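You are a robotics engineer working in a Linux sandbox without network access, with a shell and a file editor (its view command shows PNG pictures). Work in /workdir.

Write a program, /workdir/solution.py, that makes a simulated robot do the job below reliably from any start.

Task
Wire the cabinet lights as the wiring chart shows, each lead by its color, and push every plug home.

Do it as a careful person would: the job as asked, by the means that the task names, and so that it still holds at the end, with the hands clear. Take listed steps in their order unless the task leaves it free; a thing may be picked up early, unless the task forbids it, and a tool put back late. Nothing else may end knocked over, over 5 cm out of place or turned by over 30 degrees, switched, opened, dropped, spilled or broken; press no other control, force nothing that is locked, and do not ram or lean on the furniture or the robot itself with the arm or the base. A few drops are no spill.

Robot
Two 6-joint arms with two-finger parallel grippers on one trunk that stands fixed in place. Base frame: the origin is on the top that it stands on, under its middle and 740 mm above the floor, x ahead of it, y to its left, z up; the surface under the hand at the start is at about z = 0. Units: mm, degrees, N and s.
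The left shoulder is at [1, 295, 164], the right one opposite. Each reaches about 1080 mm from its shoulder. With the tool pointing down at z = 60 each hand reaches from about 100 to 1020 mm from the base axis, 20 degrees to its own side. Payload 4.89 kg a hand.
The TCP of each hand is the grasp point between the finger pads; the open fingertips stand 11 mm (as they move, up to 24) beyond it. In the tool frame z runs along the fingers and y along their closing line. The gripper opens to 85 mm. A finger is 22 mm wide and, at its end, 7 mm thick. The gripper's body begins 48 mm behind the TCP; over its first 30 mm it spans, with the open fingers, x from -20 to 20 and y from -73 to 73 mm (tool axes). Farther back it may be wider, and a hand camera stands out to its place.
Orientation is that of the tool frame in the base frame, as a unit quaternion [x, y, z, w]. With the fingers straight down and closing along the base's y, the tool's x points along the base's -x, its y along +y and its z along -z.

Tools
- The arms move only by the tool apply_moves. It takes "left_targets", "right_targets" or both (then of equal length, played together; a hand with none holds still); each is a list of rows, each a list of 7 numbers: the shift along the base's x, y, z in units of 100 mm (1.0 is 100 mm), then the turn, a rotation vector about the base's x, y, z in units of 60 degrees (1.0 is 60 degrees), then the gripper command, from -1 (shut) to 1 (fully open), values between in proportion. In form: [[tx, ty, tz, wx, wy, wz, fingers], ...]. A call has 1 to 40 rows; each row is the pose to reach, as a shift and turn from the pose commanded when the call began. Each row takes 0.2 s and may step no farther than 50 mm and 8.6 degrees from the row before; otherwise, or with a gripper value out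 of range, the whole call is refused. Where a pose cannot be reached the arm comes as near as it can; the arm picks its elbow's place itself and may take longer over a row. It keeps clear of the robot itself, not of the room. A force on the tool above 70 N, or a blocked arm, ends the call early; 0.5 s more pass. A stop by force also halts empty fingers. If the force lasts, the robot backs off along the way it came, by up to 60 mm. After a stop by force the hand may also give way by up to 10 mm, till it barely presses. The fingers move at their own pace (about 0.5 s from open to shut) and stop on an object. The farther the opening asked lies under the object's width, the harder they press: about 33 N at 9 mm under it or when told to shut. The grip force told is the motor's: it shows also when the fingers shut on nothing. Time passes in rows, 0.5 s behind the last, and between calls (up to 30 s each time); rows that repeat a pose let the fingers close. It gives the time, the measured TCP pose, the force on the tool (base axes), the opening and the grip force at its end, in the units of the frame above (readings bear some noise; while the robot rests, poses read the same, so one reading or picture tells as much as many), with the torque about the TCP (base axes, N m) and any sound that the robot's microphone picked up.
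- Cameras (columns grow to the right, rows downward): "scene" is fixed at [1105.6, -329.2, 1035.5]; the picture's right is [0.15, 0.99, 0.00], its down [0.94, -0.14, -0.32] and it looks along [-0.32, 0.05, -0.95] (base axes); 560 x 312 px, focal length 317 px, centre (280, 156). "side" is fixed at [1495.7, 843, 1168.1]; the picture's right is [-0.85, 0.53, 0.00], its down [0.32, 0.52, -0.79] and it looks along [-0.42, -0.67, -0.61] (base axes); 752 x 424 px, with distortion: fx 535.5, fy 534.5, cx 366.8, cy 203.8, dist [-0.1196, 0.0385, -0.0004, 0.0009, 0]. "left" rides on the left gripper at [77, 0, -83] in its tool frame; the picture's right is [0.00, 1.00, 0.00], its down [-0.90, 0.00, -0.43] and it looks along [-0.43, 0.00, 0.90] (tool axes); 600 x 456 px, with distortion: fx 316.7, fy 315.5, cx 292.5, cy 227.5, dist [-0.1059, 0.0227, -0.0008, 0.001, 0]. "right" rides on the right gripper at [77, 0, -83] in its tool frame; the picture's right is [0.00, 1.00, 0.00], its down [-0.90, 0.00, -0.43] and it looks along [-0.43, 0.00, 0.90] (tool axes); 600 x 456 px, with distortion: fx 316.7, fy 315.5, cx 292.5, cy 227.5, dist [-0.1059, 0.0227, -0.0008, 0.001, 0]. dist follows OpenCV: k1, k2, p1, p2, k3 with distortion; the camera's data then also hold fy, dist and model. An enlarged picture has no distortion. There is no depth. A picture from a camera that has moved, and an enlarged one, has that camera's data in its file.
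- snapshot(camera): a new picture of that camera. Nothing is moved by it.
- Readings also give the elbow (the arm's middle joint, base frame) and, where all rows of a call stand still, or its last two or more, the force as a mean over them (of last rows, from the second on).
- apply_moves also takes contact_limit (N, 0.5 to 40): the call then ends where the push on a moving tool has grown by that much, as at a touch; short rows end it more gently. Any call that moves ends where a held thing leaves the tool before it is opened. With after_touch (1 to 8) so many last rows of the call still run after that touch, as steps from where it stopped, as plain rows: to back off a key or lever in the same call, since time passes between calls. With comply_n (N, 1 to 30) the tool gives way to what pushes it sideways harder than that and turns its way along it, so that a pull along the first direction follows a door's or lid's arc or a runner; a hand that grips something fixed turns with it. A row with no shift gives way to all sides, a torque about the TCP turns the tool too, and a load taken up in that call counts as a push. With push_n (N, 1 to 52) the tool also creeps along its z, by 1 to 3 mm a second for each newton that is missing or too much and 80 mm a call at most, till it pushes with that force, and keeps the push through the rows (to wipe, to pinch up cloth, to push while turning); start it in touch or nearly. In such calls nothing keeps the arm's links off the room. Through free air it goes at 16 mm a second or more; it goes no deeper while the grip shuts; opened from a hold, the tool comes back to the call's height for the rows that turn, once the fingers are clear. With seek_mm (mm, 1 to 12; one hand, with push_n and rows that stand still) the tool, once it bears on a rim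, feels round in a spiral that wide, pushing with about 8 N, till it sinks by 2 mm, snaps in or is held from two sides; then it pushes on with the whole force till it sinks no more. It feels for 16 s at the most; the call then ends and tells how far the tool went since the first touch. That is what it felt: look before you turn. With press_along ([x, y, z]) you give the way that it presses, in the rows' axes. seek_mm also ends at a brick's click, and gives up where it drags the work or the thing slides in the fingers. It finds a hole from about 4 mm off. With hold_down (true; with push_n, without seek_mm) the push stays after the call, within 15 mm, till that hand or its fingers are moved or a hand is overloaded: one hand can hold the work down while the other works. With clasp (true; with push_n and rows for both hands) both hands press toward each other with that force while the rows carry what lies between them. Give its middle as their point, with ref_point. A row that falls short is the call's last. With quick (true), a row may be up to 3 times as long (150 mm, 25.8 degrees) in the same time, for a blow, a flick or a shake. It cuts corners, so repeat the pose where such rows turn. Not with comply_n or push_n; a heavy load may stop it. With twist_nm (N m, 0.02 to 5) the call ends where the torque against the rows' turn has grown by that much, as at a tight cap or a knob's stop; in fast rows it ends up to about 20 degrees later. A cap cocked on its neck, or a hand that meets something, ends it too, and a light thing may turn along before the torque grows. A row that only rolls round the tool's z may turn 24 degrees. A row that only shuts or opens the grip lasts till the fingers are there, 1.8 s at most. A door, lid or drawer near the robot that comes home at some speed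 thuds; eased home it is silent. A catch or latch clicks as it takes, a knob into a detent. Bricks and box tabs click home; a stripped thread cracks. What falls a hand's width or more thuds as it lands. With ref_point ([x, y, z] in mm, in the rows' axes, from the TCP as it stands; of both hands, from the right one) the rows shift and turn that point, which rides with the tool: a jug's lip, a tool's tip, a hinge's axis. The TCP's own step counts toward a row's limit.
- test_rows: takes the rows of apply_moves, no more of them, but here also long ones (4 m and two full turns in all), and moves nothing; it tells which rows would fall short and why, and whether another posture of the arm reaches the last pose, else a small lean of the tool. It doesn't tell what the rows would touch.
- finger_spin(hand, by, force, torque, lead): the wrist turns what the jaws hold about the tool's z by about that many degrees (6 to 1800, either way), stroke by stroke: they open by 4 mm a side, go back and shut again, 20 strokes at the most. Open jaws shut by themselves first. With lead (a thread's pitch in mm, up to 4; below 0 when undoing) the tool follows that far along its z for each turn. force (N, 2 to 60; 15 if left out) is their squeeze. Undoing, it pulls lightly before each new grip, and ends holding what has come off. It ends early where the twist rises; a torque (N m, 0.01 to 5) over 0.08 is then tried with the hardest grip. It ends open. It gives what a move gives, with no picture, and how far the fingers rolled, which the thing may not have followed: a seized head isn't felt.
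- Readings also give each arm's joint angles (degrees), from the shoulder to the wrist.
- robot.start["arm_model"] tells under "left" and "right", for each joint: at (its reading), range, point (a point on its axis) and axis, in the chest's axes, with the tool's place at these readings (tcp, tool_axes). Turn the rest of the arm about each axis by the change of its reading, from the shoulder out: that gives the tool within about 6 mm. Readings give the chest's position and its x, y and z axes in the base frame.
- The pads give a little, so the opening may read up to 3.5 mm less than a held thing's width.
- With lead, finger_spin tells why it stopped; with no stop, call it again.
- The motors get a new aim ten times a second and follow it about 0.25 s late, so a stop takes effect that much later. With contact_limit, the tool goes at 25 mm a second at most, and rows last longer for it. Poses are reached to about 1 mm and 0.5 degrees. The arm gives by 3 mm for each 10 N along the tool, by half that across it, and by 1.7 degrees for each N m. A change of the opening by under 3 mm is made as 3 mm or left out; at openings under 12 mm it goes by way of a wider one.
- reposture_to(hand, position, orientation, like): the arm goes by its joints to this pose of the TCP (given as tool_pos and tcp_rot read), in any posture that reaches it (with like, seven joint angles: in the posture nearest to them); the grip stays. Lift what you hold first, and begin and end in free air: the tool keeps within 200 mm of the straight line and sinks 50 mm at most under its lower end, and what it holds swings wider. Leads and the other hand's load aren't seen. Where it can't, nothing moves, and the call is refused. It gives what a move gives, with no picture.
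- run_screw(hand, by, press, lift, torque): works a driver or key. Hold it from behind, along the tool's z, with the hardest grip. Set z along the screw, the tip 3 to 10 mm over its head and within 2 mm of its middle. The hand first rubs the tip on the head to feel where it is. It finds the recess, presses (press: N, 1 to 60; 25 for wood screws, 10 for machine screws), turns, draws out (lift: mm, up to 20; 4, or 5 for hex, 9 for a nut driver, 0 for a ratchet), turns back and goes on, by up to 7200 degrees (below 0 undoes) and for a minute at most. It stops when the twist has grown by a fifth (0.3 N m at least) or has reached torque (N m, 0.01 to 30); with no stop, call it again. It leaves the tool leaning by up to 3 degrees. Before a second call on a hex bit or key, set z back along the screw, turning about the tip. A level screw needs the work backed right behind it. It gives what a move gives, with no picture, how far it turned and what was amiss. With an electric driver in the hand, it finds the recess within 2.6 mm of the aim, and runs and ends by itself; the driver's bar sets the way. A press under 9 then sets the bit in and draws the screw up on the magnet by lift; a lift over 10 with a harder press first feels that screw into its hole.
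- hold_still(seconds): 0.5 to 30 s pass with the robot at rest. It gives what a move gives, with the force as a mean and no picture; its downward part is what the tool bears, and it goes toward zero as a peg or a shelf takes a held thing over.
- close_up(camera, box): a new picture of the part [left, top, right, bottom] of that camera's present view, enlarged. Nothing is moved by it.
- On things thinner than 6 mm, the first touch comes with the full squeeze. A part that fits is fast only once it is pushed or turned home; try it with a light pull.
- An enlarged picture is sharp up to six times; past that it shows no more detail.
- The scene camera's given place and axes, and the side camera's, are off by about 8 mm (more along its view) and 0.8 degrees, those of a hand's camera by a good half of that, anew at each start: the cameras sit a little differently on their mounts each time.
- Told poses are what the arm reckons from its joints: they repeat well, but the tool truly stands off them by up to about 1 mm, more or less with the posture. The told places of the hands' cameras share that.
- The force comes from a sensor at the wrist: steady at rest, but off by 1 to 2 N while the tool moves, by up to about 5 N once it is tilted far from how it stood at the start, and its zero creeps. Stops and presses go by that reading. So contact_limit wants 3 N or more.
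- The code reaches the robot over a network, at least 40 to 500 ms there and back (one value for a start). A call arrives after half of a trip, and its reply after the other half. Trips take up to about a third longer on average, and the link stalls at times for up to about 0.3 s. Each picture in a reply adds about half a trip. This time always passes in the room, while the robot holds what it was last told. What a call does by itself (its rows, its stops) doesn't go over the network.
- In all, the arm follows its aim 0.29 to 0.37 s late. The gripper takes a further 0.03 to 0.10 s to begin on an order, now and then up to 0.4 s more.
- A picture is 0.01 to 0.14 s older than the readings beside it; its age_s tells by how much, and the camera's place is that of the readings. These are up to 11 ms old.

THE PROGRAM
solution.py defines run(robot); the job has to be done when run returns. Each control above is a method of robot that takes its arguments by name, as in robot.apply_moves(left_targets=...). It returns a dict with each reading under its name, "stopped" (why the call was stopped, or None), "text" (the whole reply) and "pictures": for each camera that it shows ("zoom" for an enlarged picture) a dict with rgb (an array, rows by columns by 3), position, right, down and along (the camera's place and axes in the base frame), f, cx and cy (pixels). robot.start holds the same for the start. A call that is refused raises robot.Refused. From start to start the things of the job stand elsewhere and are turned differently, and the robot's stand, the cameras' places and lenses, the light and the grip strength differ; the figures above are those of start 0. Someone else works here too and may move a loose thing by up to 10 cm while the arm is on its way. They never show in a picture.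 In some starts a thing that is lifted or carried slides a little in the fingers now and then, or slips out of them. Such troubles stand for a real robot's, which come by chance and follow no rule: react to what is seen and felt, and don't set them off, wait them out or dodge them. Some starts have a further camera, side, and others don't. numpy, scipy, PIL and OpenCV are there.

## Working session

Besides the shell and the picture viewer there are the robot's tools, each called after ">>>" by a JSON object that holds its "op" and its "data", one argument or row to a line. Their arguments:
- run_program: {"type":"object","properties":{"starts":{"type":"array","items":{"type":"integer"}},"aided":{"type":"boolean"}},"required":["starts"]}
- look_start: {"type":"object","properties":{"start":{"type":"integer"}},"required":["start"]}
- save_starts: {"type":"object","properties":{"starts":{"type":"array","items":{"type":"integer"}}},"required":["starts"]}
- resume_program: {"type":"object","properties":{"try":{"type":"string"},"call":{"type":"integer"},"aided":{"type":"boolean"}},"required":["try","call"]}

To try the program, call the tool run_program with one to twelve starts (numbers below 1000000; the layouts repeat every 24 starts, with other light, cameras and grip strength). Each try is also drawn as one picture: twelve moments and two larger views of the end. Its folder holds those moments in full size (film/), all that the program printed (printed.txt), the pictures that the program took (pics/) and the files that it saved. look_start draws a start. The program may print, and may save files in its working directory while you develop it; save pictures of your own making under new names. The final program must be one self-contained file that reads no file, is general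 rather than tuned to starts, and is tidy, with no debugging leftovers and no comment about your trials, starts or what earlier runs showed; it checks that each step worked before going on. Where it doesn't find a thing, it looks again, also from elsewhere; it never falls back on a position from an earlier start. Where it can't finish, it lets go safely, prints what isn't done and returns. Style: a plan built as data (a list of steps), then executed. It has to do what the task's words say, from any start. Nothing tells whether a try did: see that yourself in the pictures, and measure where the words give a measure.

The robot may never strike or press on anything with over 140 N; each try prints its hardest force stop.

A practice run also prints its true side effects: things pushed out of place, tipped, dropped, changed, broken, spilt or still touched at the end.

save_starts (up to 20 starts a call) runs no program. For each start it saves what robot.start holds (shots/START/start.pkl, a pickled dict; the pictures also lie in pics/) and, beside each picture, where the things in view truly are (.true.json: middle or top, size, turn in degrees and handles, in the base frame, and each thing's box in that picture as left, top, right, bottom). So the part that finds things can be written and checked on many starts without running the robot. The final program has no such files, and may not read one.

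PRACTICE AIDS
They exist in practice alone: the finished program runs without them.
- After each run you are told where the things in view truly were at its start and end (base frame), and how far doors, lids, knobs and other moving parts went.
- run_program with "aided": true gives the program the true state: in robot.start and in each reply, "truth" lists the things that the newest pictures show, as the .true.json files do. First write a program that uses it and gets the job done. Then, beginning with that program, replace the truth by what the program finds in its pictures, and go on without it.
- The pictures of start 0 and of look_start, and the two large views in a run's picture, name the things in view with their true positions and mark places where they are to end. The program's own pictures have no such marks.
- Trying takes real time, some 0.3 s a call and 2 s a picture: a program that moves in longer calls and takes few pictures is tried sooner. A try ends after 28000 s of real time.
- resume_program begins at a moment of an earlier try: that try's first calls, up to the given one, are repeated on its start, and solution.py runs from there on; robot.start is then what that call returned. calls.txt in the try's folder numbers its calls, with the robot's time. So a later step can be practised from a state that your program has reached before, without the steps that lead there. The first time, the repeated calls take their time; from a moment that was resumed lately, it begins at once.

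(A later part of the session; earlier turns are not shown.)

```bash
cd /workdir && sed -n 900,1277p solution.py
```

```text
    raise Trouble("there is no way to grip the plug")


# ---------------------------------------------------------------- the plan

@dataclass(frozen=True)
class Step:
    """Push a plug of this lead home in this socket."""

    color: str
    socket: int

    def __str__(self):
        return f"{self.color} lead into {SOCKETS[self.socket]}"


def build_plan(bench):
    """The steps, ordered so that no lead crosses itself and few plugs get buried under what is wired before them."""
    steps, spots = [], []
    for color, sockets in bench.wiring.items():
        steps += [Step(color, socket) for socket in sockets]
        lying = [bench.rail.local(plug.frame.origin)[:2] for plug in bench.lead(color) or []]
        spots += lying or [(150, bench.sockets[socket]) for socket in sockets]
    goals = bench.sockets[[step.socket for step in steps]]

    def harm(early, late):
        """What the earlier step does to the later one's plug, where it lies or where its mate drags it."""
        (u, v), goal, other_end = spots[late], goals[early], goals[early ^ 1]
        dragged = np.clip(v, goals[late ^ 1] - SLACK, goals[late ^ 1] + SLACK)
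        places = [(u, v)] if dragged == v else [(u, v), (LANE, dragged)]
        buried = max(3 * ramp(-out, -130, -50) * np.exp(-((along - goal) / 32) ** 2) for out, along in places)
        if late == early ^ 1:
            return buried + 2 * ((v - goal) * np.sign(other_end - goal) < 20)
        spanned = (v - goal) * (v - other_end) < 0
        swept = (goal < v < spots[early][1]) * ramp(spots[early][1] - goal, 120, 180)
        return buried + 0.3 * spanned + 0.4 * swept

    count = len(steps)
    harms = np.array([[harm(early, late) for late in range(count)] for early in range(count)])
    orders = np.array(list(permutations(range(count))))
    costs = sum(harms[orders[:, first], orders[:, second]] for first, second in combinations(range(count), 2))
    return [steps[k] for k in orders[np.argmin(costs + 0.2 * np.count_nonzero(np.diff(orders // 2), axis=1))]]


# ---------------------------------------------------------------- carrying it out

class Job:
    """Carries out steps with the right hand."""

    def __init__(self, robot):
        self.arm = Arm(robot, "right")
        self.bench = Bench(robot, self.arm)
        self.grasp = self.held = None  # the last grasp; while it holds a plug, that plug's frame in the hand
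        self.tried = []  # every grasp so far, with its plug
        self.sought = None  # a plug that was seen, or is thought hidden under a seated one, until it is gripped
        self.queue, self.unplugged = [], []  # the steps ahead; the sockets that were emptied to make room
        self.unsure = False  # whether the sockets need looking at
        self.proud = []  # the sockets whose plugs stood out at the last look

    @property
    def holding(self):
        return self.held is not None and self.arm.opening > (2 * HALF - 3 if self.grasp.back < BODY else 1.0)

    def left(self, plan):
        """The steps that aren't done."""
        return [step for step in plan if step.socket not in self.bench.seated or step.socket in self.proud]

    def execute(self, plan):
        """Do the steps, look the work over and go back to whatever isn't done."""
        for _ in range(ROUNDS):
            self.queue = [step for step in plan if step.socket not in self.bench.seated]
            while self.queue:
                self.complete(self.queue.pop(0))
            self.inspect()
            if not self.left(plan):
                return

    def complete(self, step):
        """Try a step until its plug is seated."""
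        for _ in range(TRIES):
            for other in self.queue:
                if self.buries(step, other):
                    self.attempt(self.lay_aside, other)
            self.attempt(self.wire, step)
            if self.sought:
                self.attempt(self.make_room, step, self.sought)
            if self.unsure or "pop" in self.arm.heard:
                self.inspect()
            if step.socket in self.bench.seated:
                return

    def attempt(self, action, step, *details):
        try:
            action(step, *details)
        except (Trouble, self.arm.robot.Refused) as trouble:
            print(f"{step}: {trouble}")
            self.let_go(step)

    def inspect(self):
        """Look at all seated plugs, and push any that stands out once more."""
        self.unsure, self.proud = False, []
        self.arm.heard.clear()
        for socket, gap in self.bench.gaps().items():
            step = Step(self.bench.seated[socket], socket)
            if gap is None:
                print(f"{step}: the plug isn't in the socket")
                del self.bench.seated[socket]
            elif gap > FLUSH:
                self.proud.append(socket)
                self.attempt(self.push_again, step, gap)

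    def buries(self, step, other):
        """Whether the plug of a step, once seated, would cover the lying plug of another lead's step."""
        plug = self.bench.plug_for(other)
        return plug is not None and other.color != step.color and self.bench.beside(step.socket, plug) < 24

    def lay_aside(self, step):
        self.pick(*self.find(step))
        self.let_go(step)

    def make_room(self, step, plug):
        """Help a plug that could not be gripped: unplug what stands over it, or rake it in if it lies far out."""
        bench, self.sought = self.bench, None
        bench.forget(plug)
        bench.loose.append(plug)
        socket = min(bench.seated, key=lambda socket: bench.beside(socket, plug), default=None)
        if socket is not None and bench.beside(socket, plug) < LABEL_PITCH and self.unplugged.count(socket) < 2:
            self.attempt(self.unplug, Step(bench.seated[socket], socket))
        elif not self.arm.reaches((plug.frame @ Grasp().hand()).shifted(LIFT * UP)):
            self.rake_in(plug)

    def unplug(self, step):
        """Take a seated plug out and lay it aside; its step comes next."""
        self.unplugged.append(step.socket)
        self.grip_seated(step, 0.0)
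        self.queue.insert(0, step)
        self.let_go(step)

    def rake_in(self, plug):
        """Lean the shut fingers out over a plug and draw it toward the robot."""
        x, y, _ = plug.frame.origin - self.arm.shoulder
        outward, boxes = Frame(plug.frame.origin, np.degrees(np.arctan2(y, x))), self.bench.obstacles()
        for lean, side in product((20, 28, 36), (1, -1)):
            rake = Grasp(back=30, yaw=90 * side, roll=-lean * side, opening=0)
            start, end = outward @ rake.hand(), outward @ rake.hand(-70)
            if self.bench.allows(start.shifted(LIFT * UP)) and clearance(end, 0, boxes) > 3:
                self.hover(start, opening=0)
                self.arm.move(start, end, contact_limit=5)
                self.arm.travel(self.arm.pose.shifted(LIFT * UP))
                return
        raise Trouble("the plug is out of reach")

    def wire(self, step):
        self.pick(*self.find(step))
        if not can_insert(self.held):
            raise Trouble("the plug has to be gripped anew, in a better place")
        self.carry(self.bench.seat(step.socket, READY))
        self.measure(step)
        self.push_home(step)

    def find(self, step):
        """Look at the plug for this step from close above. Gives the plug and the view."""
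        bench, self.sought = self.bench, None
        covers = [socket for socket in bench.seated if socket not in self.unplugged]  # the last may hide the plug
        for eye in ([-35, 0, 210], [-35, 0, 190], [0, 75, 210], [0, -75, 210], [40, 0, 240]):
            bench.scan([step.color])
            plug = bench.plug_for(step) or next((plug for plug in bench.loose if plug.color == step.color), None)
            if plug is None:
                break
            above = bench.rail.inverse() @ plug.frame
            yaw = above.yaw if abs(above.yaw) <= YAW_LIMIT else wrap(above.yaw + 180)
            place = Frame(above.origin, yaw).world(eye)
            view = bench.look([max(place[0], min(above.origin[0], 10)), *place[1:]], yaw)
            for seen in bench.note_plugs(view):
                if seen.color == step.color and seen.distance(plug) < 25:
                    self.sought = seen
                    return seen, view
            bench.forget(plug)
            covers += [socket for socket in bench.seated if bench.beside(socket, plug) < LABEL_PITCH / 2]
        if covers:
            self.sought = Plug(step.color, bench.seat(covers[-1]), 0.0)
        raise Trouble("the plug isn't found")

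    def hover(self, pose, opening):
        if not self.arm.travel(pose.shifted(LIFT * UP), opening=opening):
            raise Trouble("the hand didn't get over the plug")

    def pick(self, plug, view):
        arm, cords = self.arm, Cords(view, plug)
        tried = [grasp for other, grasp in self.tried if other.color == plug.color and other.distance(plug) < 15]
        self.grasp = grasp = choose_grasp(plug, cords, self.bench, tried)
        self.tried.append((plug, grasp))
        entry, pose = plug.frame @ grasp.hand(grasp.entry), plug.frame @ grasp.hand()
        self.hover(entry, grasp.opening)
        if not arm.move(entry, contact_limit=5):
            landed = arm.pose.origin[2] - entry.origin[2]
            if landed > 3.0:
                raise Trouble("the fingers met something on the way down")
            entry, pose = (frame.shifted((max(landed, 0) + 0.7) * UP) for frame in (entry, pose))
            arm.move(entry)
        if grasp.entry and not arm.move(pose, contact_limit=5):
            raise Trouble("the fingers met something beside the plug")
        self.shut(Frame(pose.local(plug.frame.origin), rotation=grasp.held().rotation))
        self.bench.forget(plug)
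        if grasp.back > BODY or cords.between(-BODY - PIN - 3, grasp.back + max(grasp.entry, 0) + FINGER_HALF) > 10:
            self.tow(self.bench.within_reach(pose.shifted(plug.frame.axes @ [30, 0, 2])))

    def shut(self, held):
        """Shut the fingers on a plug that has this frame in the hand."""
        self.arm.grip(0)
        low, high = (2 * HALF - 1.6, 2 * HALF + 1.3) if self.grasp.back < BODY else (1.0, 10.0)
        if not low < self.arm.opening < high:
            raise Trouble(f"the fingers shut to {self.arm.opening:.1f} mm")
        self.held, self.sought = held, None

    def tow(self, *poses):
        """Move with the plug in the hand, heedful of its cord."""
        arrived = self.arm.travel(*poses, contact_limit=7)
        if not self.holding:
            raise Trouble("the plug slipped out")
        if not arrived:
            raise Trouble("the lead is caught")

    def carry(self, goal):
        """Bring the held plug to a frame, on a lane in front of the rail."""
        rail, hand, now = self.bench.rail, self.held.inverse(), self.arm.aim @ self.held
        start, end, out = rail.inverse() @ now, rail.inverse() @ goal, self.bench.overhang(now)
        (u, v, z), (goal_u, goal_v, _) = start.origin + [out, 0, 0], end.origin
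        path = [Frame([u, v, z + 2], rotation=start.rotation)] if out else []
        path.append(Frame([u, v, CARRY_Z], rotation=start.rotation))
        if u < LANE:
            path.append(Frame([LANE, v, CARRY_Z], rotation=start.rotation))
        path.append(Frame([max(goal_u, LANE), goal_v, CARRY_Z], rotation=end.rotation))
        self.tow(*[self.bench.within_reach(rail @ frame @ hand) for frame in path], goal @ hand)

    def measure(self, step):
        """See how the plug sits in the fingers."""
        hand, held = self.arm.pose, self.held
        view = self.bench.picture(IN_HAND_BOX)
        pads = [Box(hand, [-FINGER_HALF, min(ys), -FINGERTIP], [FINGER_HALF, max(ys), 20])
                for ys in ((HALF - 0.7, 22), (0.7 - HALF, -22))]
        boxes = pads + self.bench.fixtures()
        level = fit_plug(view, step.color, lambda x: hand @ held @ Frame([*x, 0]), [0, 0], boxes)
        slid = fit_plug(view, step.color, lambda x: level.frame @ Frame(x[:3], pitch=3 * x[3]), [0, 0, 0.1, 0.1], boxes)
        plug = slid if slid.match > max(level.match + 0.025, 0.88) else level
        measured = hand.inverse() @ plug.frame
        if plug.match < 0.62 or not can_insert(measured):
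            raise Trouble("the plug has shifted in the fingers")
        self.held = measured

    def hand_at(self, step, out):
        return self.bench.seat(step.socket, out) @ self.held.inverse()

    def gap(self, step):
        """How far the held plug stands out from home."""
        return self.bench.seat(step.socket).local(self.arm.pose.world(self.held.origin))[0]

    def push_home(self, step):
        """Lead the pin into the socket, feeling for the hole if it meets the rim, and seat the plug."""
        arm = self.arm
        arm.heard.discard("snap")
        arm.move(self.hand_at(step, PIN + 5), self.hand_at(step, 3.5), contact_limit=28)
        if self.holding and self.gap(step) > PIN - 2.2:
            arm.move(self.hand_at(step, self.gap(step)))
            arm.move(rest=2, push_n=10, seek_mm=6, press_along=(-self.bench.rail.axes[:, 0]).tolist())
            arm.aim = arm.pose
            if self.gap(step) > PIN - 2.2:
                raise Trouble("the pin didn't find the socket")
            self.held = arm.pose.inverse() @ self.bench.seat(step.socket, self.gap(step))
        self.press(step)

    def press(self, step):
        """Push the plug, whose pin is in its socket, until it snaps home; then leave it."""
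        for depth in (6, 9):
            if self.holding:
                self.arm.move(self.hand_at(step, -depth), contact_limit=35)
            if "snap" in self.arm.heard:
                break
        snapped = "snap" in self.arm.heard
        if self.holding and self.gap(step) > (3.0 if snapped else 1.2):
            raise Trouble("the plug didn't go home")
        self.bench.seated[step.socket] = step.color
        self.unsure = not (snapped and self.holding)
        self.arm.move(self.hand_at(step, self.gap(step) - 0.5))
        self.release()

    def grip_seated(self, step, gap):
        """Grip a plug that is in its socket and stands out so far."""
        self.grasp = Grasp(back=4, opening=22)
        pose = self.bench.seat(step.socket, gap) @ self.grasp.hand()
        self.hover(pose, self.grasp.opening)
        if not self.arm.move(pose, contact_limit=5):
            raise Trouble("the fingers met something on the way down")
        self.shut(self.grasp.held())
        del self.bench.seated[step.socket]

    def push_again(self, step, gap):
        self.grip_seated(step, gap)
        self.arm.heard.discard("snap")
        self.press(step)

    def release(self):
        """Open the fingers a little, if they are shut, and rise clear of everything."""
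        if self.arm.aim_opening < 2 * HALF:
            self.arm.grip(22)
        self.held = None
        pose = self.arm.pose
        self.arm.travel(pose.raised(min(pose.origin[2] + 25, CLEAR_Z)), self.bench.within_reach(pose.raised(CLEAR_Z)))

    def withdraw(self):
        """Leave the work, with the fingers open and the hand high above it."""
        if self.held is not None:
            self.release()
        self.arm.travel(self.arm.pose.raised(SAFE_Z))

    def let_go(self, step):
        """Draw a held plug off its socket, lay it down where it is easy to take again, and take the hand away."""
        if self.holding and self.bench.seat(step.socket).distance(self.arm.pose @ self.held) < READY - 3:
            self.arm.move(self.arm.pose.shifted(self.bench.rail.axes[:, 0] * READY), contact_limit=20)
            if not self.holding or self.gap(step) < PIN:
                self.bench.seated[step.socket], self.unsure, self.held = step.color, True, None
        if self.holding:
            try:
                self.carry(self.free_spot(step).shifted(12 * UP))
            except Trouble as trouble:
                print(f"{step}: {trouble}")
        if self.holding:
            down = self.held.inverse().origin[2] + HALF + 0.5 - self.arm.aim.origin[2]
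            self.arm.move(self.arm.aim.shifted(down * UP), contact_limit=4)
            self.bench.loose.append(Plug(step.color, self.arm.pose @ self.held, 0.9))
        self.release()

    def free_spot(self, step):
        """A frame on the bench for the held plug: in easy reach, clear of other plugs, pin toward the rail."""
        bench, hand = self.bench, self.held.inverse()
        now = bench.rail.inverse() @ self.arm.pose @ self.held
        heading = np.sign(now.yaw) * (185 - YAW_LIMIT) if self.grasp.yaw else 0.0
        taken = [plug.frame.world([x, 0, 0]) for plug in bench.loose for x in (-20, 0, 30, 60)]
        taken += [bench.seat(socket, out).origin for socket in range(len(SOCKETS)) for out in (0, 30, 60, 90)
                  if socket != step.socket and (out < 90 or socket in bench.seated)]
        spots = [bench.rail @ Frame([u, v, HALF], heading)
                 for u, v in product((65, 90, 115), now.origin[1] + np.arange(-120, 121, 15))
                 if bench.sockets[0] < v < bench.sockets[-1] + 100]

        def cost(spot):
            room = min([np.linalg.norm((spot.origin - point)[:2]) for point in taken] + [55])
            ways = np.linalg.norm(spot.origin - [bench.rail.world(now.origin), bench.seat(step.socket).origin], axis=1)
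            return 0.1 * ways.sum() - room

        for spot in sorted(spots, key=cost):
            over = [(spot @ pose).shifted(LIFT * UP) for pose in (hand, Grasp().hand(along=30))]
            if clearance(spot @ hand, 22, bench.obstacles()) > 2 and all(map(bench.allows, over)):
                return spot
        raise Trouble("there is no free spot for the plug")


def clear_the_way(robot, arm):
    """Raise both hands over all that stands on the bench, and draw the left one back to its own side."""
    left = Arm(robot, "left")
    parked = Frame((left.shoulder + [340, -160, 0]) * [1, 1, 0] + (SAFE_Z + 60) * UP)
    left.travel(left.aim.raised(parked.origin[2]), parked)
    arm.travel(arm.aim.raised(SAFE_Z))


def run(robot):
    job, plan = Job(robot), []
    try:
        clear_the_way(robot, job.arm)
        job.bench.survey()
        job.bench.scan(COLORS)
        plan = build_plan(job.bench)
        print("Plan:", "; ".join(map(str, plan)))
        job.execute(plan)
    except (Trouble, robot.Refused) as trouble:
        print(f"Stopped: {trouble}")
    job.withdraw()
    left = job.left(plan) if plan else ["all of the wiring"]
    print("Not done: " + "; ".join(map(str, left)) if left else "All plugs are home.")
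```

>>> {"op": "run_program", "data": {
  "starts": [312,313,314,315,316,317,318,319,320,321,322,323]
}}

```text
start 312: the program ran to its end; ended at 287 s after 125 calls; force stops 0; side effects: none; picture: runs/029_start312/film.png
truly, at the start (base frame, mm): red light lead middle [834.0, -633.0, 3.0]; red plug middle [714.0, -628.0, 7.0], turned 64.0 degrees; red plug middle [756.0, -542.0, 7.0], turned 64.0 degrees; yellow light lead middle [873.0, -419.0, 3.0]; yellow plug middle [754.0, -435.0, 7.0], turned 74.0 degrees; yellow plug middle [781.0, -342.0, 7.0], turned 74.0 degrees; blue light lead middle [916.0, -250.0, 3.0]; blue plug middle [798.0, -267.0, 7.0], turned 74.0 degrees; blue plug middle [824.0, -174.0, 7.0], turned 74.0 degrees; green light lead middle [844.0, 41.0, 3.0]; green plug middle [756.0, -38.0, 7.0], turned 109.0 degrees; green plug middle [723.0, 52.0, 7.0], turned 109.0 degrees; wiring chart middle [459.0, -456.0, 133.0], turned 86.0 degrees; contents label middle [660.0, 195.0, 75.0], turned 90.0 degrees; label feeder middle [634.0, 195.0, 38.0], turned 90.0 degrees; shelf pin tub middle [755.0, 135.0, 17.0], turned 90.0 degrees
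truly, at the end (base frame, mm): red light lead middle [813.0, -579.0, 18.0]; red plug middle [705.0, -630.0, 36.0], turned 90.0 degrees; red plug middle [705.0, -532.0, 36.0], turned 90.0 degrees; yellow light lead middle [792.0, -365.0, 17.0]; yellow plug middle [704.0, -494.0, 36.0], turned 90.0 degrees; yellow plug middle [704.0, -235.0, 36.0], turned 90.0 degrees; blue light lead middle [811.0, -394.0, 17.0]; blue plug middle [704.0, -456.0, 36.0], turned 90.0 degrees; blue plug middle [705.0, -330.0, 36.0], turned 90.0 degrees; green light lead middle [788.0, -280.0, 22.0]; green plug middle [705.0, -418.0, 35.0], turned 90.0 degrees; green plug middle [704.0, -140.0, 36.0], turned 90.0 degrees; contents label middle [660.0, 195.0, 75.0], turned 90.0 degrees
Plan: red lead into IN; red lead into SUPPLY; yellow lead into RANGE; yellow lead into 1; blue lead into 2; blue lead into SINK; green lead into 3; green lead into PANTRY
All plugs are home.

start 313: the program ran to its end; ended at 294 s after 123 calls; force stops 0; side effects: none; picture: runs/029_start313/film.png
truly, at the start (base frame, mm): red light lead middle [943.0, -618.0, 3.0]; red plug middle [825.0, -639.0, 7.0], turned 76.0 degrees; red plug middle [848.0, -546.0, 7.0], turned 76.0 degrees; yellow light lead middle [937.0, -473.0, 3.0]; yellow plug middle [818.0, -490.0, 7.0], turned 75.0 degrees; yellow plug middle [843.0, -397.0, 7.0], turned 75.0 degrees; blue light lead middle [996.0, -179.0, 3.0]; blue plug middle [896.0, -245.0, 7.0], turned 100.0 degrees; blue plug middle [880.0, -148.0, 8.0], turned 99.0 degrees; green light lead middle [896.0, -105.0, 3.0]; green plug middle [812.0, -191.0, 7.0], turned 111.0 degrees; green plug middle [777.0, -101.0, 7.0], turned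 111.0 degrees; wiring chart middle [482.0, -428.0, 133.0], turned 92.0 degrees
truly, at the end (base frame, mm): red light lead middle [863.0, -579.0, 19.0]; red plug middle [755.0, -630.0, 36.0], turned 90.0 degrees; red plug middle [754.0, -532.0, 36.0], turned 90.0 degrees; yellow light lead middle [842.0, -364.0, 17.0]; yellow plug middle [755.0, -494.0, 36.0], turned 90.0 degrees; yellow plug middle [755.0, -235.0, 35.0], turned 90.0 degrees; blue light lead middle [861.0, -394.0, 17.0]; blue plug middle [754.0, -456.0, 36.0], turned 90.0 degrees; blue plug middle [754.0, -330.0, 36.0], turned 90.0 degrees; green light lead middle [838.0, -280.0, 23.0]; green plug middle [754.0, -418.0, 36.0], turned 90.0 degrees; green plug middle [754.0, -140.0, 36.0], turned 90.0 degrees
Plan: yellow lead into RANGE; yellow lead into 1; red lead into IN; red lead into SUPPLY; blue lead into 2; blue lead into SINK; green lead into 3; green lead into PANTRY
All plugs are home.

start 314: the program ran to its end; ended at 301 s after 123 calls; force stops 0; side effects: none; picture: runs/029_start314/film.png
truly, at the start (base frame, mm): red light lead middle [914.0, -603.0, 3.0]; red plug middle [818.0, -674.0, 7.0], turned 103.0 degrees; red plug middle [796.0, -581.0, 7.0], turned 103.0 degrees; yellow light lead middle [867.0, -364.0, 3.0]; yellow plug middle [803.0, -465.0, 7.0], turned 124.0 degrees; yellow plug middle [749.0, -386.0, 7.0], turned 124.0 degrees; blue light lead middle [935.0, -311.0, 4.0]; blue plug middle [815.0, -309.0, 7.0], turned 66.0 degrees; blue plug middle [855.0, -222.0, 7.0], turned 66.0 degrees; green light lead middle [897.0, -77.0, 3.0]; green plug middle [809.0, -157.0, 7.0], turned 108.0 degrees; green plug middle [778.0, -66.0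, 7.0], turned 108.0 degrees; wiring chart middle [450.0, -528.0, 133.0], turned 83.0 degrees; contents label middle [660.0, 145.0, 75.0], turned 90.0 degrees; label feeder middle [634.0, 145.0, 38.0], turned 90.0 degrees; shelf pin tub middle [755.0, 85.0, 17.0], turned 90.0 degrees
truly, at the end (base frame, mm): red light lead middle [813.0, -629.0, 18.0]; red plug middle [705.0, -680.0, 36.0], turned 90.0 degrees; red plug middle [704.0, -582.0, 36.0], turned 90.0 degrees; yellow light lead middle [792.0, -414.0, 17.0]; yellow plug middle [704.0, -544.0, 36.0], turned 90.0 degrees; yellow plug middle [704.0, -285.0, 36.0], turned 90.0 degrees; blue light lead middle [811.0, -443.0, 17.0]; blue plug middle [704.0, -506.0, 36.0], turned 90.0 degrees; blue plug middle [704.0, -380.0, 36.0], turned 90.0 degrees; green light lead middle [788.0, -330.0, 21.0]; green plug middle [705.0, -468.0, 36.0], turned 90.0 degrees; green plug middle [705.0, -190.0, 35.0], turned 90.0 degrees; carton leaflet middle [476.0, 495.0, 133.0], turned 90.0 degrees; contents label middle [660.0, 145.0, 75.0], turned 90.0 degrees
Plan: red lead into IN; red lead into SUPPLY; yellow lead into RANGE; yellow lead into 1; blue lead into 2; blue lead into SINK; green lead into 3; green lead into PANTRY
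All plugs are home.

start 315: the program ran to its end; ended at 288 s after 121 calls; force stops 0; side effects: none; picture: runs/029_start315/film.png
truly, at the start (base frame, mm): red light lead middle [810.0, -732.0, 3.0]; red plug middle [691.0, -717.0, 7.0], turned 59.0 degrees; red plug middle [740.0, -635.0, 7.0], turned 59.0 degrees; yellow light lead middle [825.0, -463.0, 3.0]; yellow plug middle [712.0, -503.0, 7.0], turned 86.0 degrees; yellow plug middle [719.0, -407.0, 7.0], turned 86.0 degrees; blue light lead middle [890.0, -224.0, 3.0]; blue plug middle [809.0, -312.0, 7.0], turned 114.0 degrees; blue plug middle [770.0, -225.0, 7.0], turned 114.0 degrees; green light lead middle [857.0, -83.0, 3.0]; green plug middle [740.0, -110.0, 7.0], turned 79.0 degrees; green plug middle [758.0, -15.0, 7.0], turned 79.0 degrees; contents label middle [610.0, 145.0, 75.0], turned 90.0 degrees; label feeder middle [584.0, 145.0, 38.0], turned 90.0 degrees; shelf pin tub middle [705.0, 85.0, 17.0], turned 90.0 degrees; wiring chart middle [403.0, -491.0, 133.0], turned 89.0 degrees
truly, at the end (base frame, mm): red light lead middle [762.0, -629.0, 18.0]; red plug middle [654.0, -680.0, 36.0], turned 90.0 degrees; red plug middle [654.0, -582.0, 36.0], turned 90.0 degrees; yellow light lead middle [742.0, -414.0, 17.0]; yellow plug middle [654.0, -544.0, 36.0], turned 90.0 degrees; yellow plug middle [654.0, -285.0, 36.0], turned 90.0 degrees; blue light lead middle [761.0, -444.0, 17.0]; blue plug middle [655.0, -506.0, 35.0], turned 90.0 degrees; blue plug middle [654.0, -380.0, 36.0], turned 90.0 degrees; green light lead middle [738.0, -330.0, 23.0]; green plug middle [654.0, -468.0, 36.0], turned 90.0 degrees; green plug middle [654.0, -190.0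, 36.0], turned 90.0 degrees; carton leaflet middle [434.0, 492.0, 133.0], turned 92.0 degrees; contents label middle [610.0, 145.0, 75.0], turned 90.0 degrees; label feeder middle [584.0, 145.0, 38.0], turned 90.0 degrees
Plan: yellow lead into RANGE; yellow lead into 1; red lead into IN; red lead into SUPPLY; blue lead into 2; blue lead into SINK; green lead into 3; green lead into PANTRY
All plugs are home.

start 316: the program ran to its end; ended at 291 s after 124 calls; force stops 0; side effects: none; picture: runs/029_start316/film.png
truly, at the start (base frame, mm): red light lead middle [925.0, -532.0, 3.0]; red plug middle [819.0, -589.0, 7.0], turned 95.0 degrees; red plug middle [812.0, -493.0, 7.0], turned 95.0 degrees; yellow light lead middle [930.0, -348.0, 4.0]; yellow plug middle [830.0, -414.0, 7.0], turned 97.0 degrees; yellow plug middle [814.0, -318.0, 7.0], turned 101.0 degrees; blue light lead middle [1039.0, -299.0, -2.0]; blue plug middle [919.0, -322.0, 7.0], turned 79.0 degrees; blue plug middle [945.0, -226.0, 7.0], turned 74.0 degrees; green light lead middle [885.0, -22.0, 3.0]; green plug middle [802.0, -109.0, 7.0], turned 112.0 degrees; green plug middle [765.0, -20.0, 7.0], turned 113.0 degrees; wiring chart middle [515.0, -407.0, 133.0], turned 89.0 degrees
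truly, at the end (base frame, mm): red light lead middle [863.0, -582.0, 18.0]; red plug middle [755.0, -630.0, 36.0], turned 90.0 degrees; red plug middle [755.0, -532.0, 36.0], turned 90.0 degrees; yellow light lead middle [843.0, -363.0, 20.0]; yellow plug middle [755.0, -493.0, 36.0], turned 91.0 degrees; yellow plug middle [754.0, -235.0, 36.0], turned 90.0 degrees; blue light lead middle [861.0, -394.0, 16.0]; blue plug middle [755.0, -455.0, 36.0], turned 91.0 degrees; blue plug middle [754.0, -330.0, 36.0], turned 90.0 degrees; green light lead middle [838.0, -279.0, 23.0]; green plug middle [754.0, -418.0, 36.0], turned 90.0 degrees; green plug middle [754.0, -140.0, 36.0], turned 90.0 degrees; wiring chart middle [515.0, -407.0, 133.0], turned 89.0 degrees
Plan: red lead into SUPPLY; red lead into IN; yellow lead into RANGE; yellow lead into 1; blue lead into 2; blue lead into SINK; green lead into 3; green lead into PANTRY
All plugs are home.

start 317: the program ran to its end; ended at 310 s after 123 calls; force stops 0; side effects: none; picture: runs/029_start317/film.png
truly, at the start (base frame, mm): red light lead middle [885.0, -694.0, 3.0]; red plug middle [765.0, -695.0, 7.0], turned 67.0 degrees; red plug middle [803.0, -607.0, 7.0], turned 67.0 degrees; yellow light lead middle [915.0, -411.0, 3.0]; yellow plug middle [838.0, -478.0, 7.0], turned 122.0 degrees; yellow plug middle [786.0, -396.0, 7.0], turned 122.0 degrees; blue light lead middle [968.0, -323.0, 3.0]; blue plug middle [856.0, -366.0, 7.0], turned 88.0 degrees; blue plug middle [860.0, -270.0, 7.0], turned 88.0 degrees; green light lead middle [919.0, -67.0, 3.0]; green plug middle [837.0, -154.0, 7.0], turned 113.0 degrees; green plug middle [799.0, -66.0, 7.0], turned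 113.0 degrees; wiring chart middle [508.0, -496.0, 133.0], turned 90.0 degrees; contents label middle [710.0, 145.0, 75.0], turned 90.0 degrees; label feeder middle [684.0, 145.0, 38.0], turned 90.0 degrees; shelf pin tub middle [805.0, 85.0, 17.0], turned 90.0 degrees
truly, at the end (base frame, mm): red light lead middle [863.0, -629.0, 18.0]; red plug middle [755.0, -680.0, 36.0], turned 90.0 degrees; red plug middle [755.0, -582.0, 36.0], turned 90.0 degrees; yellow light lead middle [840.0, -423.0, 18.0]; yellow plug middle [755.0, -544.0, 36.0], turned 90.0 degrees; yellow plug middle [754.0, -285.0, 36.0], turned 90.0 degrees; blue light lead middle [861.0, -443.0, 17.0]; blue plug middle [755.0, -506.0, 36.0], turned 90.0 degrees; blue plug middle [754.0, -380.0, 36.0], turned 90.0 degrees; green light lead middle [838.0, -330.0, 23.0]; green plug middle [754.0, -468.0, 36.0], turned 90.0 degrees; green plug middle [754.0, -190.0, 36.0], turned 90.0 degrees; carton leaflet middle [526.0, 495.0, 133.0], turned 90.0 degrees
Plan: red lead into IN; red lead into SUPPLY; yellow lead into RANGE; yellow lead into 1; blue lead into 2; blue lead into SINK; green lead into 3; green lead into PANTRY
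All plugs are home.

start 318: the program ran to its end; ended at 305 s after 123 calls; force stops 0; side effects: none; picture: runs/029_start318/film.png
truly, at the start (base frame, mm): red light lead middle [883.0, -581.0, 3.0]; red plug middle [789.0, -655.0, 7.0], turned 105.0 degrees; red plug middle [764.0, -563.0, 7.0], turned 105.0 degrees; yellow light lead middle [907.0, -381.0, 3.0]; yellow plug middle [824.0, -468.0, 7.0], turned 113.0 degrees; yellow plug middle [787.0, -380.0, 7.0], turned 113.0 degrees; blue light lead middle [1013.0, -204.0, 1.0]; blue plug middle [912.0, -268.0, 7.0], turned 99.0 degrees; blue plug middle [897.0, -173.0, 7.0], turned 99.0 degrees; green light lead middle [870.0, 54.0, 3.0]; green plug middle [789.0, -24.0, 7.0], turned 117.0 degrees; green plug middle [745.0, 61.0, 7.0], turned 117.0 degrees; wiring chart middle [480.0, -440.0, 133.0], turned 82.0 degrees; contents label middle [710.0, 195.0, 75.0], turned 90.0 degrees; label feeder middle [684.0, 195.0, 38.0], turned 90.0 degrees; shelf pin tub middle [805.0, 135.0, 17.0], turned 90.0 degrees
truly, at the end (base frame, mm): red light lead middle [863.0, -579.0, 18.0]; red plug middle [754.0, -630.0, 36.0], turned 90.0 degrees; red plug middle [754.0, -532.0, 36.0], turned 90.0 degrees; yellow light lead middle [842.0, -364.0, 17.0]; yellow plug middle [754.0, -494.0, 36.0], turned 90.0 degrees; yellow plug middle [754.0, -235.0, 36.0], turned 90.0 degrees; blue light lead middle [861.0, -393.0, 18.0]; blue plug middle [754.0, -456.0, 36.0], turned 90.0 degrees; blue plug middle [755.0, -330.0, 37.0], turned 90.0 degrees; green light lead middle [838.0, -282.0, 24.0]; green plug middle [754.0, -418.0, 36.0], turned 90.0 degrees; green plug middle [754.0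, -140.0, 36.0], turned 90.0 degrees
Plan: yellow lead into RANGE; yellow lead into 1; red lead into IN; red lead into SUPPLY; blue lead into 2; blue lead into SINK; green lead into 3; green lead into PANTRY
All plugs are home.

start 319: the program ran to its end; ended at 370 s after 141 calls; force stops 0; side effects: none; picture: runs/029_start319/film.png
truly, at the start (base frame, mm): red light lead middle [832.0, -705.0, 3.0]; red plug middle [712.0, -700.0, 7.0], turned 64.0 degrees; red plug middle [754.0, -614.0, 7.0], turned 64.0 degrees; yellow light lead middle [829.0, -507.0, 3.0]; yellow plug middle [711.0, -489.0, 7.0], turned 58.0 degrees; yellow plug middle [761.0, -408.0, 7.0], turned 58.0 degrees; blue light lead middle [852.0, -299.0, 3.0]; blue plug middle [741.0, -345.0, 7.0], turned 89.0 degrees; blue plug middle [743.0, -249.0, 7.0], turned 89.0 degrees; green light lead middle [886.0, -145.0, 3.0]; green plug middle [768.0, -126.0, 7.0], turned 57.0 degrees; green plug middle [820.0, -45.0, 7.0], turned 57.0 degrees; wiring chart middle [458.0, -435.0, 133.0], turned 84.0 degrees; contents label middle [660.0, 145.0, 75.0], turned 90.0 degrees
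truly, at the end (base frame, mm): red light lead middle [813.0, -629.0, 18.0]; red plug middle [705.0, -680.0, 36.0], turned 90.0 degrees; red plug middle [704.0, -582.0, 36.0], turned 90.0 degrees; yellow light lead middle [793.0, -415.0, 19.0]; yellow plug middle [705.0, -544.0, 36.0], turned 90.0 degrees; yellow plug middle [704.0, -285.0, 36.0], turned 90.0 degrees; blue light lead middle [811.0, -443.0, 17.0]; blue plug middle [704.0, -506.0, 36.0], turned 90.0 degrees; blue plug middle [705.0, -380.0, 37.0], turned 90.0 degrees; green light lead middle [788.0, -330.0, 24.0]; green plug middle [704.0, -468.0, 36.0], turned 90.0 degrees; green plug middle [704.0, -190.0, 36.0], turned 90.0 degrees; carton leaflet middle [476.0, 495.0, 133.0], turned 90.0 degrees; contents label middle [660.0, 145.0, 75.0], turned 90.0 degrees
Plan: red lead into IN; red lead into SUPPLY; yellow lead into RANGE; yellow lead into 1; blue lead into 2; blue lead into SINK; green lead into 3; green lead into PANTRY
blue lead into SINK: the plug slipped out
blue lead into SINK: the plug has to be gripped anew, in a better place
All plugs are home.

start 320: the program ran to its end; ended at 325 s after 136 calls; force stops 0; side effects: none; picture: runs/029_start320/film.png
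truly, at the start (base frame, mm): red light lead middle [930.0, -584.0, 3.0]; red plug middle [810.0, -583.0, 7.0], turned 66.0 degrees; red plug middle [848.0, -495.0, 7.0], turned 66.0 degrees; yellow light lead middle [892.0, -391.0, 3.0]; yellow plug middle [782.0, -437.0, 7.0], turned 89.0 degrees; yellow plug middle [783.0, -341.0, 7.0], turned 89.0 degrees; blue light lead middle [933.0, -203.0, 3.0]; blue plug middle [865.0, -301.0, 7.0], turned 121.0 degrees; blue plug middle [815.0, -219.0, 7.0], turned 121.0 degrees; green light lead middle [884.0, -46.0, 3.0]; green plug middle [765.0, -34.0, 7.0], turned 60.0 degrees; green plug middle [812.0, 50.0, 7.0], turned 60.0 degrees; wiring chart middle [531.0, -419.0, 133.0], turned 93.0 degrees
truly, at the end (base frame, mm): red light lead middle [863.0, -582.0, 18.0]; red plug middle [755.0, -630.0, 36.0], turned 90.0 degrees; red plug middle [754.0, -532.0, 36.0], turned 90.0 degrees; yellow light lead middle [842.0, -364.0, 17.0]; yellow plug middle [754.0, -494.0, 36.0], turned 90.0 degrees; yellow plug middle [754.0, -235.0, 36.0], turned 90.0 degrees; blue light lead middle [861.0, -394.0, 17.0]; blue plug middle [755.0, -456.0, 36.0], turned 90.0 degrees; blue plug middle [755.0, -330.0, 35.0], turned 90.0 degrees; green light lead middle [838.0, -280.0, 22.0]; green plug middle [754.0, -418.0, 36.0], turned 90.0 degrees; green plug middle [754.0, -140.0, 36.0], turned 90.0 degrees; wiring chart middle [531.0, -419.0, 133.0], turned 93.0 degrees
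Plan: red lead into SUPPLY; red lead into IN; yellow lead into RANGE; yellow lead into 1; blue lead into 2; blue lead into SINK; green lead into 3; green lead into PANTRY
All plugs are home.

start 321: the program ran to its end; ended at 291 s after 122 calls; force stops 0; side effects: none; picture: runs/029_start321/film.png
truly, at the start (base frame, mm): red light lead middle [1016.0, -551.0, 3.0]; red plug middle [909.0, -605.0, 7.0], turned 93.0 degrees; red plug middle [904.0, -509.0, 7.0], turned 93.0 degrees; yellow light lead middle [932.0, -440.0, 3.0]; yellow plug middle [816.0, -468.0, 7.0], turned 80.0 degrees; yellow plug middle [833.0, -373.0, 7.0], turned 80.0 degrees; blue light lead middle [1019.0, -221.0, 3.0]; blue plug middle [915.0, -281.0, 7.0], turned 96.0 degrees; blue plug middle [904.0, -185.0, 7.0], turned 96.0 degrees; green light lead middle [851.0, 11.0, 3.0]; green plug middle [734.0, -16.0, 7.0], turned 79.0 degrees; green plug middle [751.0, 78.0, 7.0], turned 79.0 degrees; wiring chart middle [575.0, -384.0, 133.0], turned 89.0 degrees; contents label middle [760.0, 195.0, 75.0], turned 90.0 degrees; label feeder middle [734.0, 195.0, 38.0], turned 90.0 degrees; shelf pin tub middle [855.0, 135.0, 17.0], turned 90.0 degrees
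truly, at the end (base frame, mm): red light lead middle [912.0, -582.0, 18.0]; red plug middle [804.0, -630.0, 36.0], turned 90.0 degrees; red plug middle [804.0, -532.0, 36.0], turned 90.0 degrees; yellow light lead middle [892.0, -365.0, 17.0]; yellow plug middle [804.0, -494.0, 36.0], turned 90.0 degrees; yellow plug middle [804.0, -235.0, 36.0], turned 90.0 degrees; blue light lead middle [911.0, -394.0, 17.0]; blue plug middle [804.0, -456.0, 36.0], turned 90.0 degrees; blue plug middle [804.0, -330.0, 36.0], turned 90.0 degrees; green light lead middle [888.0, -280.0, 22.0]; green plug middle [804.0, -418.0, 36.0], turned 90.0 degrees; green plug middle [804.0, -140.0, 36.0], turned 90.0 degrees; wiring chart middle [575.0, -384.0, 133.0], turned 89.0 degrees
Plan: red lead into SUPPLY; red lead into IN; yellow lead into RANGE; yellow lead into 1; blue lead into 2; blue lead into SINK; green lead into 3; green lead into PANTRY
All plugs are home.

start 322: the program ran to its end; ended at 293 s after 121 calls; force stops 0; side effects: none; picture: runs/029_start322/film.png
truly, at the start (base frame, mm): red light lead middle [877.0, -510.0, 3.0]; red plug middle [780.0, -581.0, 7.0], turned 103.0 degrees; red plug middle [759.0, -488.0, 7.0], turned 102.0 degrees; yellow light lead middle [839.0, -411.0, 3.0]; yellow plug middle [722.0, -440.0, 7.0], turned 81.0 degrees; yellow plug middle [739.0, -346.0, 7.0], turned 80.0 degrees; blue light lead middle [904.0, -253.0, 3.0]; blue plug middle [785.0, -238.0, 7.0], turned 59.0 degrees; blue plug middle [834.0, -155.0, 7.0], turned 59.0 degrees; green light lead middle [832.0, -1.0, 3.0]; green plug middle [729.0, -63.0, 7.0], turned 97.0 degrees; green plug middle [717.0, 33.0, 7.0], turned 97.0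 degrees; wiring chart middle [465.0, -355.0, 133.0], turned 92.0 degrees; contents label middle [660.0, 245.0, 75.0], turned 90.0 degrees; label feeder middle [634.0, 245.0, 38.0], turned 90.0 degrees; shelf pin tub middle [755.0, 185.0, 17.0], turned 90.0 degrees
truly, at the end (base frame, mm): red light lead middle [813.0, -529.0, 18.0]; red plug middle [705.0, -580.0, 36.0], turned 90.0 degrees; red plug middle [704.0, -482.0, 36.0], turned 90.0 degrees; yellow light lead middle [793.0, -315.0, 21.0]; yellow plug middle [704.0, -444.0, 36.0], turned 90.0 degrees; yellow plug middle [704.0, -185.0, 36.0], turned 90.0 degrees; blue light lead middle [811.0, -340.0, 17.0]; blue plug middle [704.0, -406.0, 36.0], turned 90.0 degrees; blue plug middle [704.0, -280.0, 36.0], turned 90.0 degrees; green light lead middle [789.0, -230.0, 24.0]; green plug middle [704.0, -368.0, 36.0], turned 90.0 degrees; green plug middle [704.0, -90.0, 36.0], turned 90.0 degrees; contents label middle [660.0, 245.0, 75.0], turned 90.0 degrees; label feeder middle [634.0, 245.0, 38.0], turned 90.0 degrees
Plan: yellow lead into 1; red lead into IN; red lead into SUPPLY; blue lead into 2; blue lead into SINK; yellow lead into RANGE; green lead into 3; green lead into PANTRY
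All plugs are home.

start 323: the program ran to its end; ended at 316 s after 133 calls; force stops 0; side effects: none; picture: runs/029_start323/film.png
truly, at the start (base frame, mm): red light lead middle [777.0, -581.0, 3.0]; red plug middle [668.0, -633.0, 7.0], turned 92.0 degrees; red plug middle [665.0, -537.0, 7.0], turned 92.0 degrees; yellow light lead middle [838.0, -413.0, 3.0]; yellow plug middle [751.0, -495.0, 7.0], turned 110.0 degrees; yellow plug middle [718.0, -405.0, 7.0], turned 110.0 degrees; blue light lead middle [820.0, -206.0, 3.0]; blue plug middle [733.0, -288.0, 7.0], turned 109.0 degrees; blue plug middle [701.0, -198.0, 7.0], turned 109.0 degrees; green light lead middle [878.0, -129.0, 4.0]; green plug middle [773.0, -186.0, 7.0], turned 94.0 degrees; green plug middle [765.0, -90.0, 7.0], turned 95.0 degrees; contents label middle [610.0, 145.0, 75.0], turned 90.0 degrees; label feeder middle [584.0, 145.0, 38.0], turned 90.0 degrees; wiring chart middle [430.0, -459.0, 133.0], turned 87.0 degrees; shelf pin tub middle [705.0, 85.0, 17.0], turned 90.0 degrees
truly, at the end (base frame, mm): red light lead middle [762.0, -632.0, 18.0]; red plug middle [654.0, -680.0, 36.0], turned 90.0 degrees; red plug middle [654.0, -582.0, 36.0], turned 90.0 degrees; yellow light lead middle [742.0, -415.0, 17.0]; yellow plug middle [654.0, -544.0, 36.0], turned 90.0 degrees; yellow plug middle [654.0, -285.0, 36.0], turned 90.0 degrees; blue light lead middle [761.0, -443.0, 17.0]; blue plug middle [654.0, -506.0, 36.0], turned 90.0 degrees; blue plug middle [654.0, -380.0, 36.0], turned 90.0 degrees; green light lead middle [738.0, -330.0, 24.0]; green plug middle [655.0, -468.0, 37.0], turned 90.0 degrees; green plug middle [654.0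, -190.0, 36.0], turned 90.0 degrees; carton leaflet middle [439.0, 488.0, 133.0], turned 94.0 degrees; contents label middle [610.0, 145.0, 75.0], turned 90.0 degrees; label feeder middle [584.0, 145.0, 38.0], turned 90.0 degrees; wiring chart middle [430.0, -459.0, 133.0], turned 87.0 degrees
Plan: red lead into SUPPLY; red lead into IN; yellow lead into 1; blue lead into 2; yellow lead into RANGE; blue lead into SINK; green lead into 3; green lead into PANTRY
green lead into 3: the fingers shut to 6.7 mm
All plugs are home.
```

View /workdir/runs/029_start319/film.png

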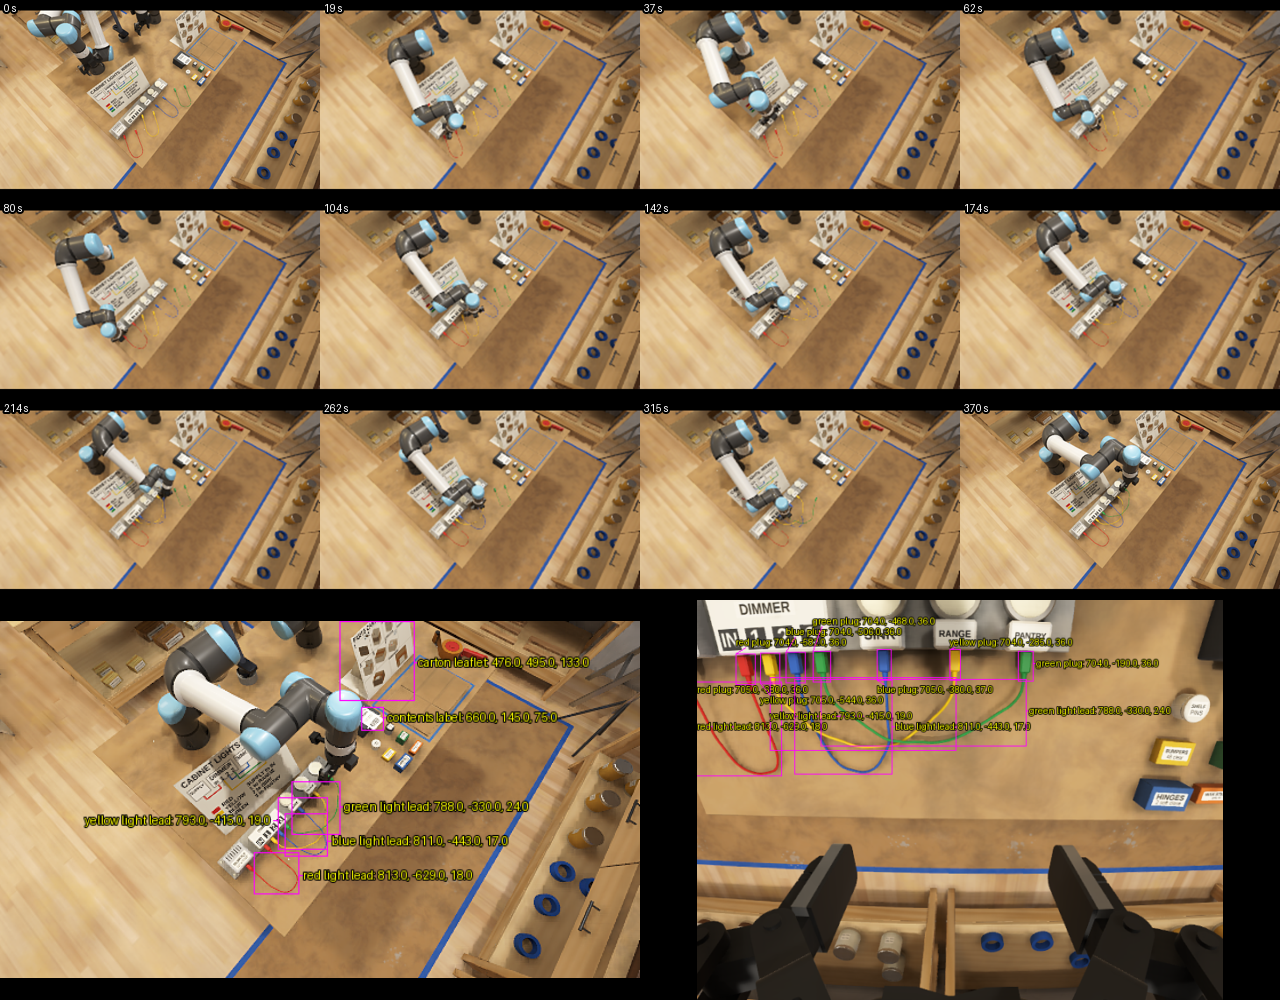

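View /workdir/runs/029_start323/film.png

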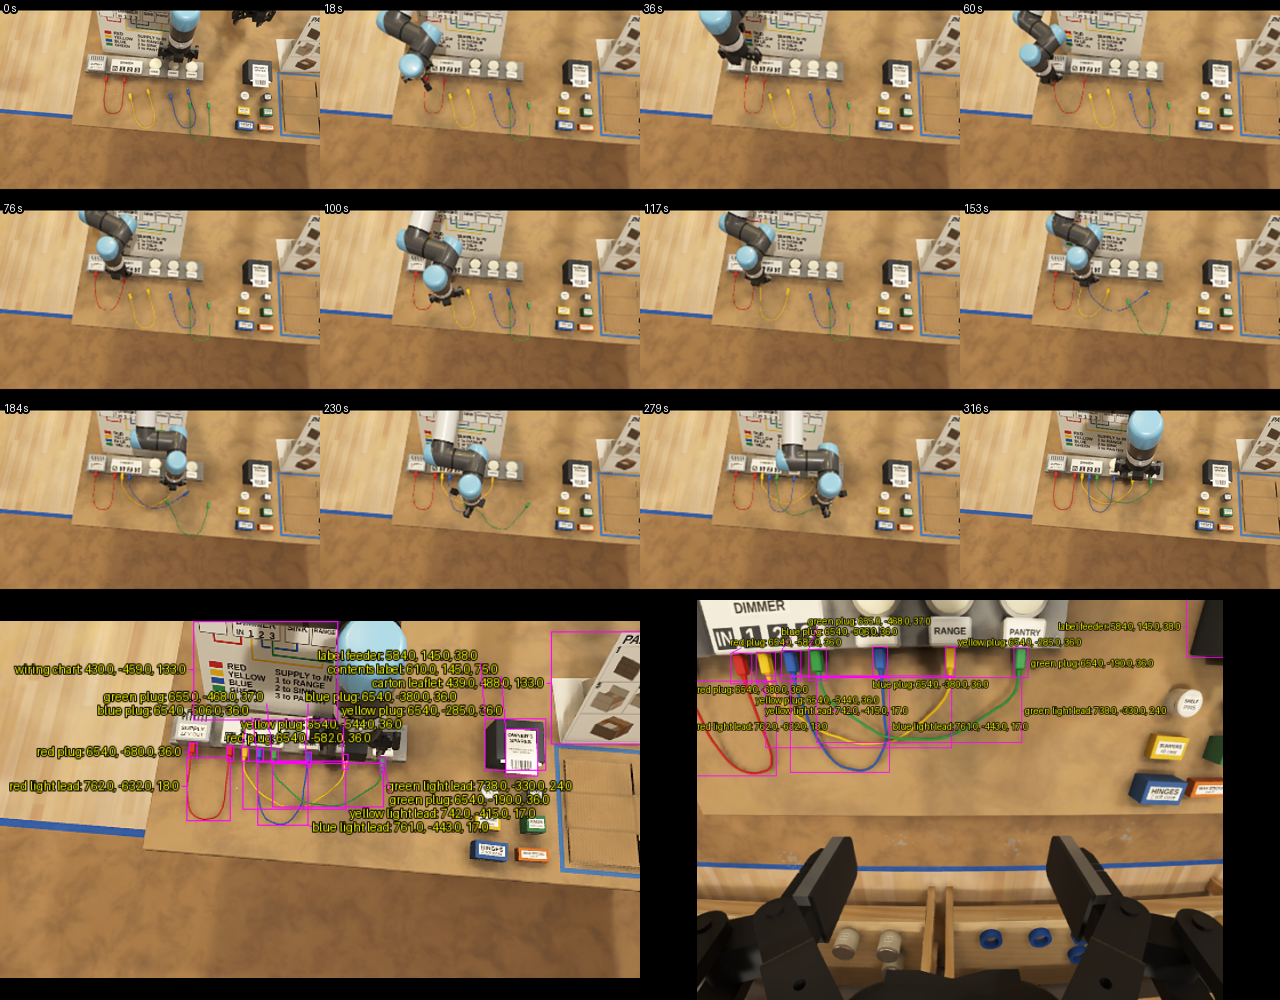

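```bash
cd /workdir && cp solution.py keep/v029_final.py && ls runs/029_start319 runs/029_start319/pics | head -70; sed -n 60,125p runs/029_start319/calls.txt | cut -c1-220
```

```text
runs/029_start319:
calls.txt
film
film.png
pics
printed.txt
solution.py

runs/029_start319/pics:
000_left.json
000_left.png
000_right.json
000_right.png
000_scene.json
000_scene.png
000_side.json
000_side.png
005_right.json
005_right.png
007_right.json
007_right.png
010_right.json
010_right.png
013_right.json
013_right.png
015_right.json
015_right.png
018_right.json
018_right.png
021_right.json
021_right.png
024_right.json
024_right.png
027_right.json
027_right.png
034_zoom.json
034_zoom.png
043_right.json
043_right.png
050_zoom.json
050_zoom.png
059_right.json
059_right.png
066_zoom.json
066_zoom.png
074_right.json
074_right.png
081_zoom.json
081_zoom.png
089_right.json
089_right.png
096_zoom.json
096_zoom.png
104_right.json
104_right.png
113_right.json
113_right.png
116_right.json
116_right.png
126_right.json
126_right.png
133_zoom.json
133_zoom.png
141_right.json
141_right.png
148_zoom.json
148_zoom.png
155_right.json
155_right.png
158_right.json
60 156.1 s apply_moves
61 156.4 s close_up
62 159.2 s apply_moves
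63 160.6 s apply_moves
64 161.8 s apply_moves
65 163.2 s apply_moves
66 164.9 s apply_moves
67 167.1 s apply_moves
68 167.4 s snapshot
69 174.0 s apply_moves
70 177.3 s apply_moves
71 178.8 s apply_moves
72 190.9 s apply_moves
73 191.3 s close_up
74 193.9 s apply_moves
75 195.3 s apply_moves
76 196.6 s apply_moves
77 198.4 s apply_moves
78 200.0 s apply_moves
79 202.5 s apply_moves
80 202.8 s snapshot
81 208.8 s apply_moves
82 212.1 s apply_moves
83 213.5 s apply_moves
84 215.5 s apply_moves
85 217.0 s apply_moves
86 218.6 s apply_moves
87 221.4 s apply_moves
88 221.7 s snapshot
89 226.9 s apply_moves
90 227.2 s snapshot
91 233.6 s apply_moves
92 236.9 s apply_moves
93 238.3 s apply_moves
94 248.6 s apply_moves
95 250.0 s apply_moves
96 251.4 s apply_moves
97 253.3 s apply_moves
98 254.9 s apply_moves
99 255.2 s snapshot
100 261.9 s apply_moves
101 265.2 s apply_moves
102 267.1 s apply_moves
103 268.9 s apply_moves
104 275.4 s apply_moves
105 275.6 s close_up
106 278.4 s apply_moves
107 279.8 s apply_moves
108 281.0 s apply_moves
109 282.4 s apply_moves
110 284.0 s apply_moves
111 286.4 s apply_moves
112 286.9 s snapshot
113 291.6 s apply_moves
114 295.0 s apply_moves
115 296.4 s apply_moves
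116 314.8 s apply_moves
117 315.1 s close_up
118 317.8 s apply_moves
119 319.2 s apply_moves
120 320.4 s apply_moves
121 322.2 s apply_moves
122 323.9 s apply_moves
123 327.1 s apply_moves
124 327.4 s snapshot
125 333.4 s apply_moves
```

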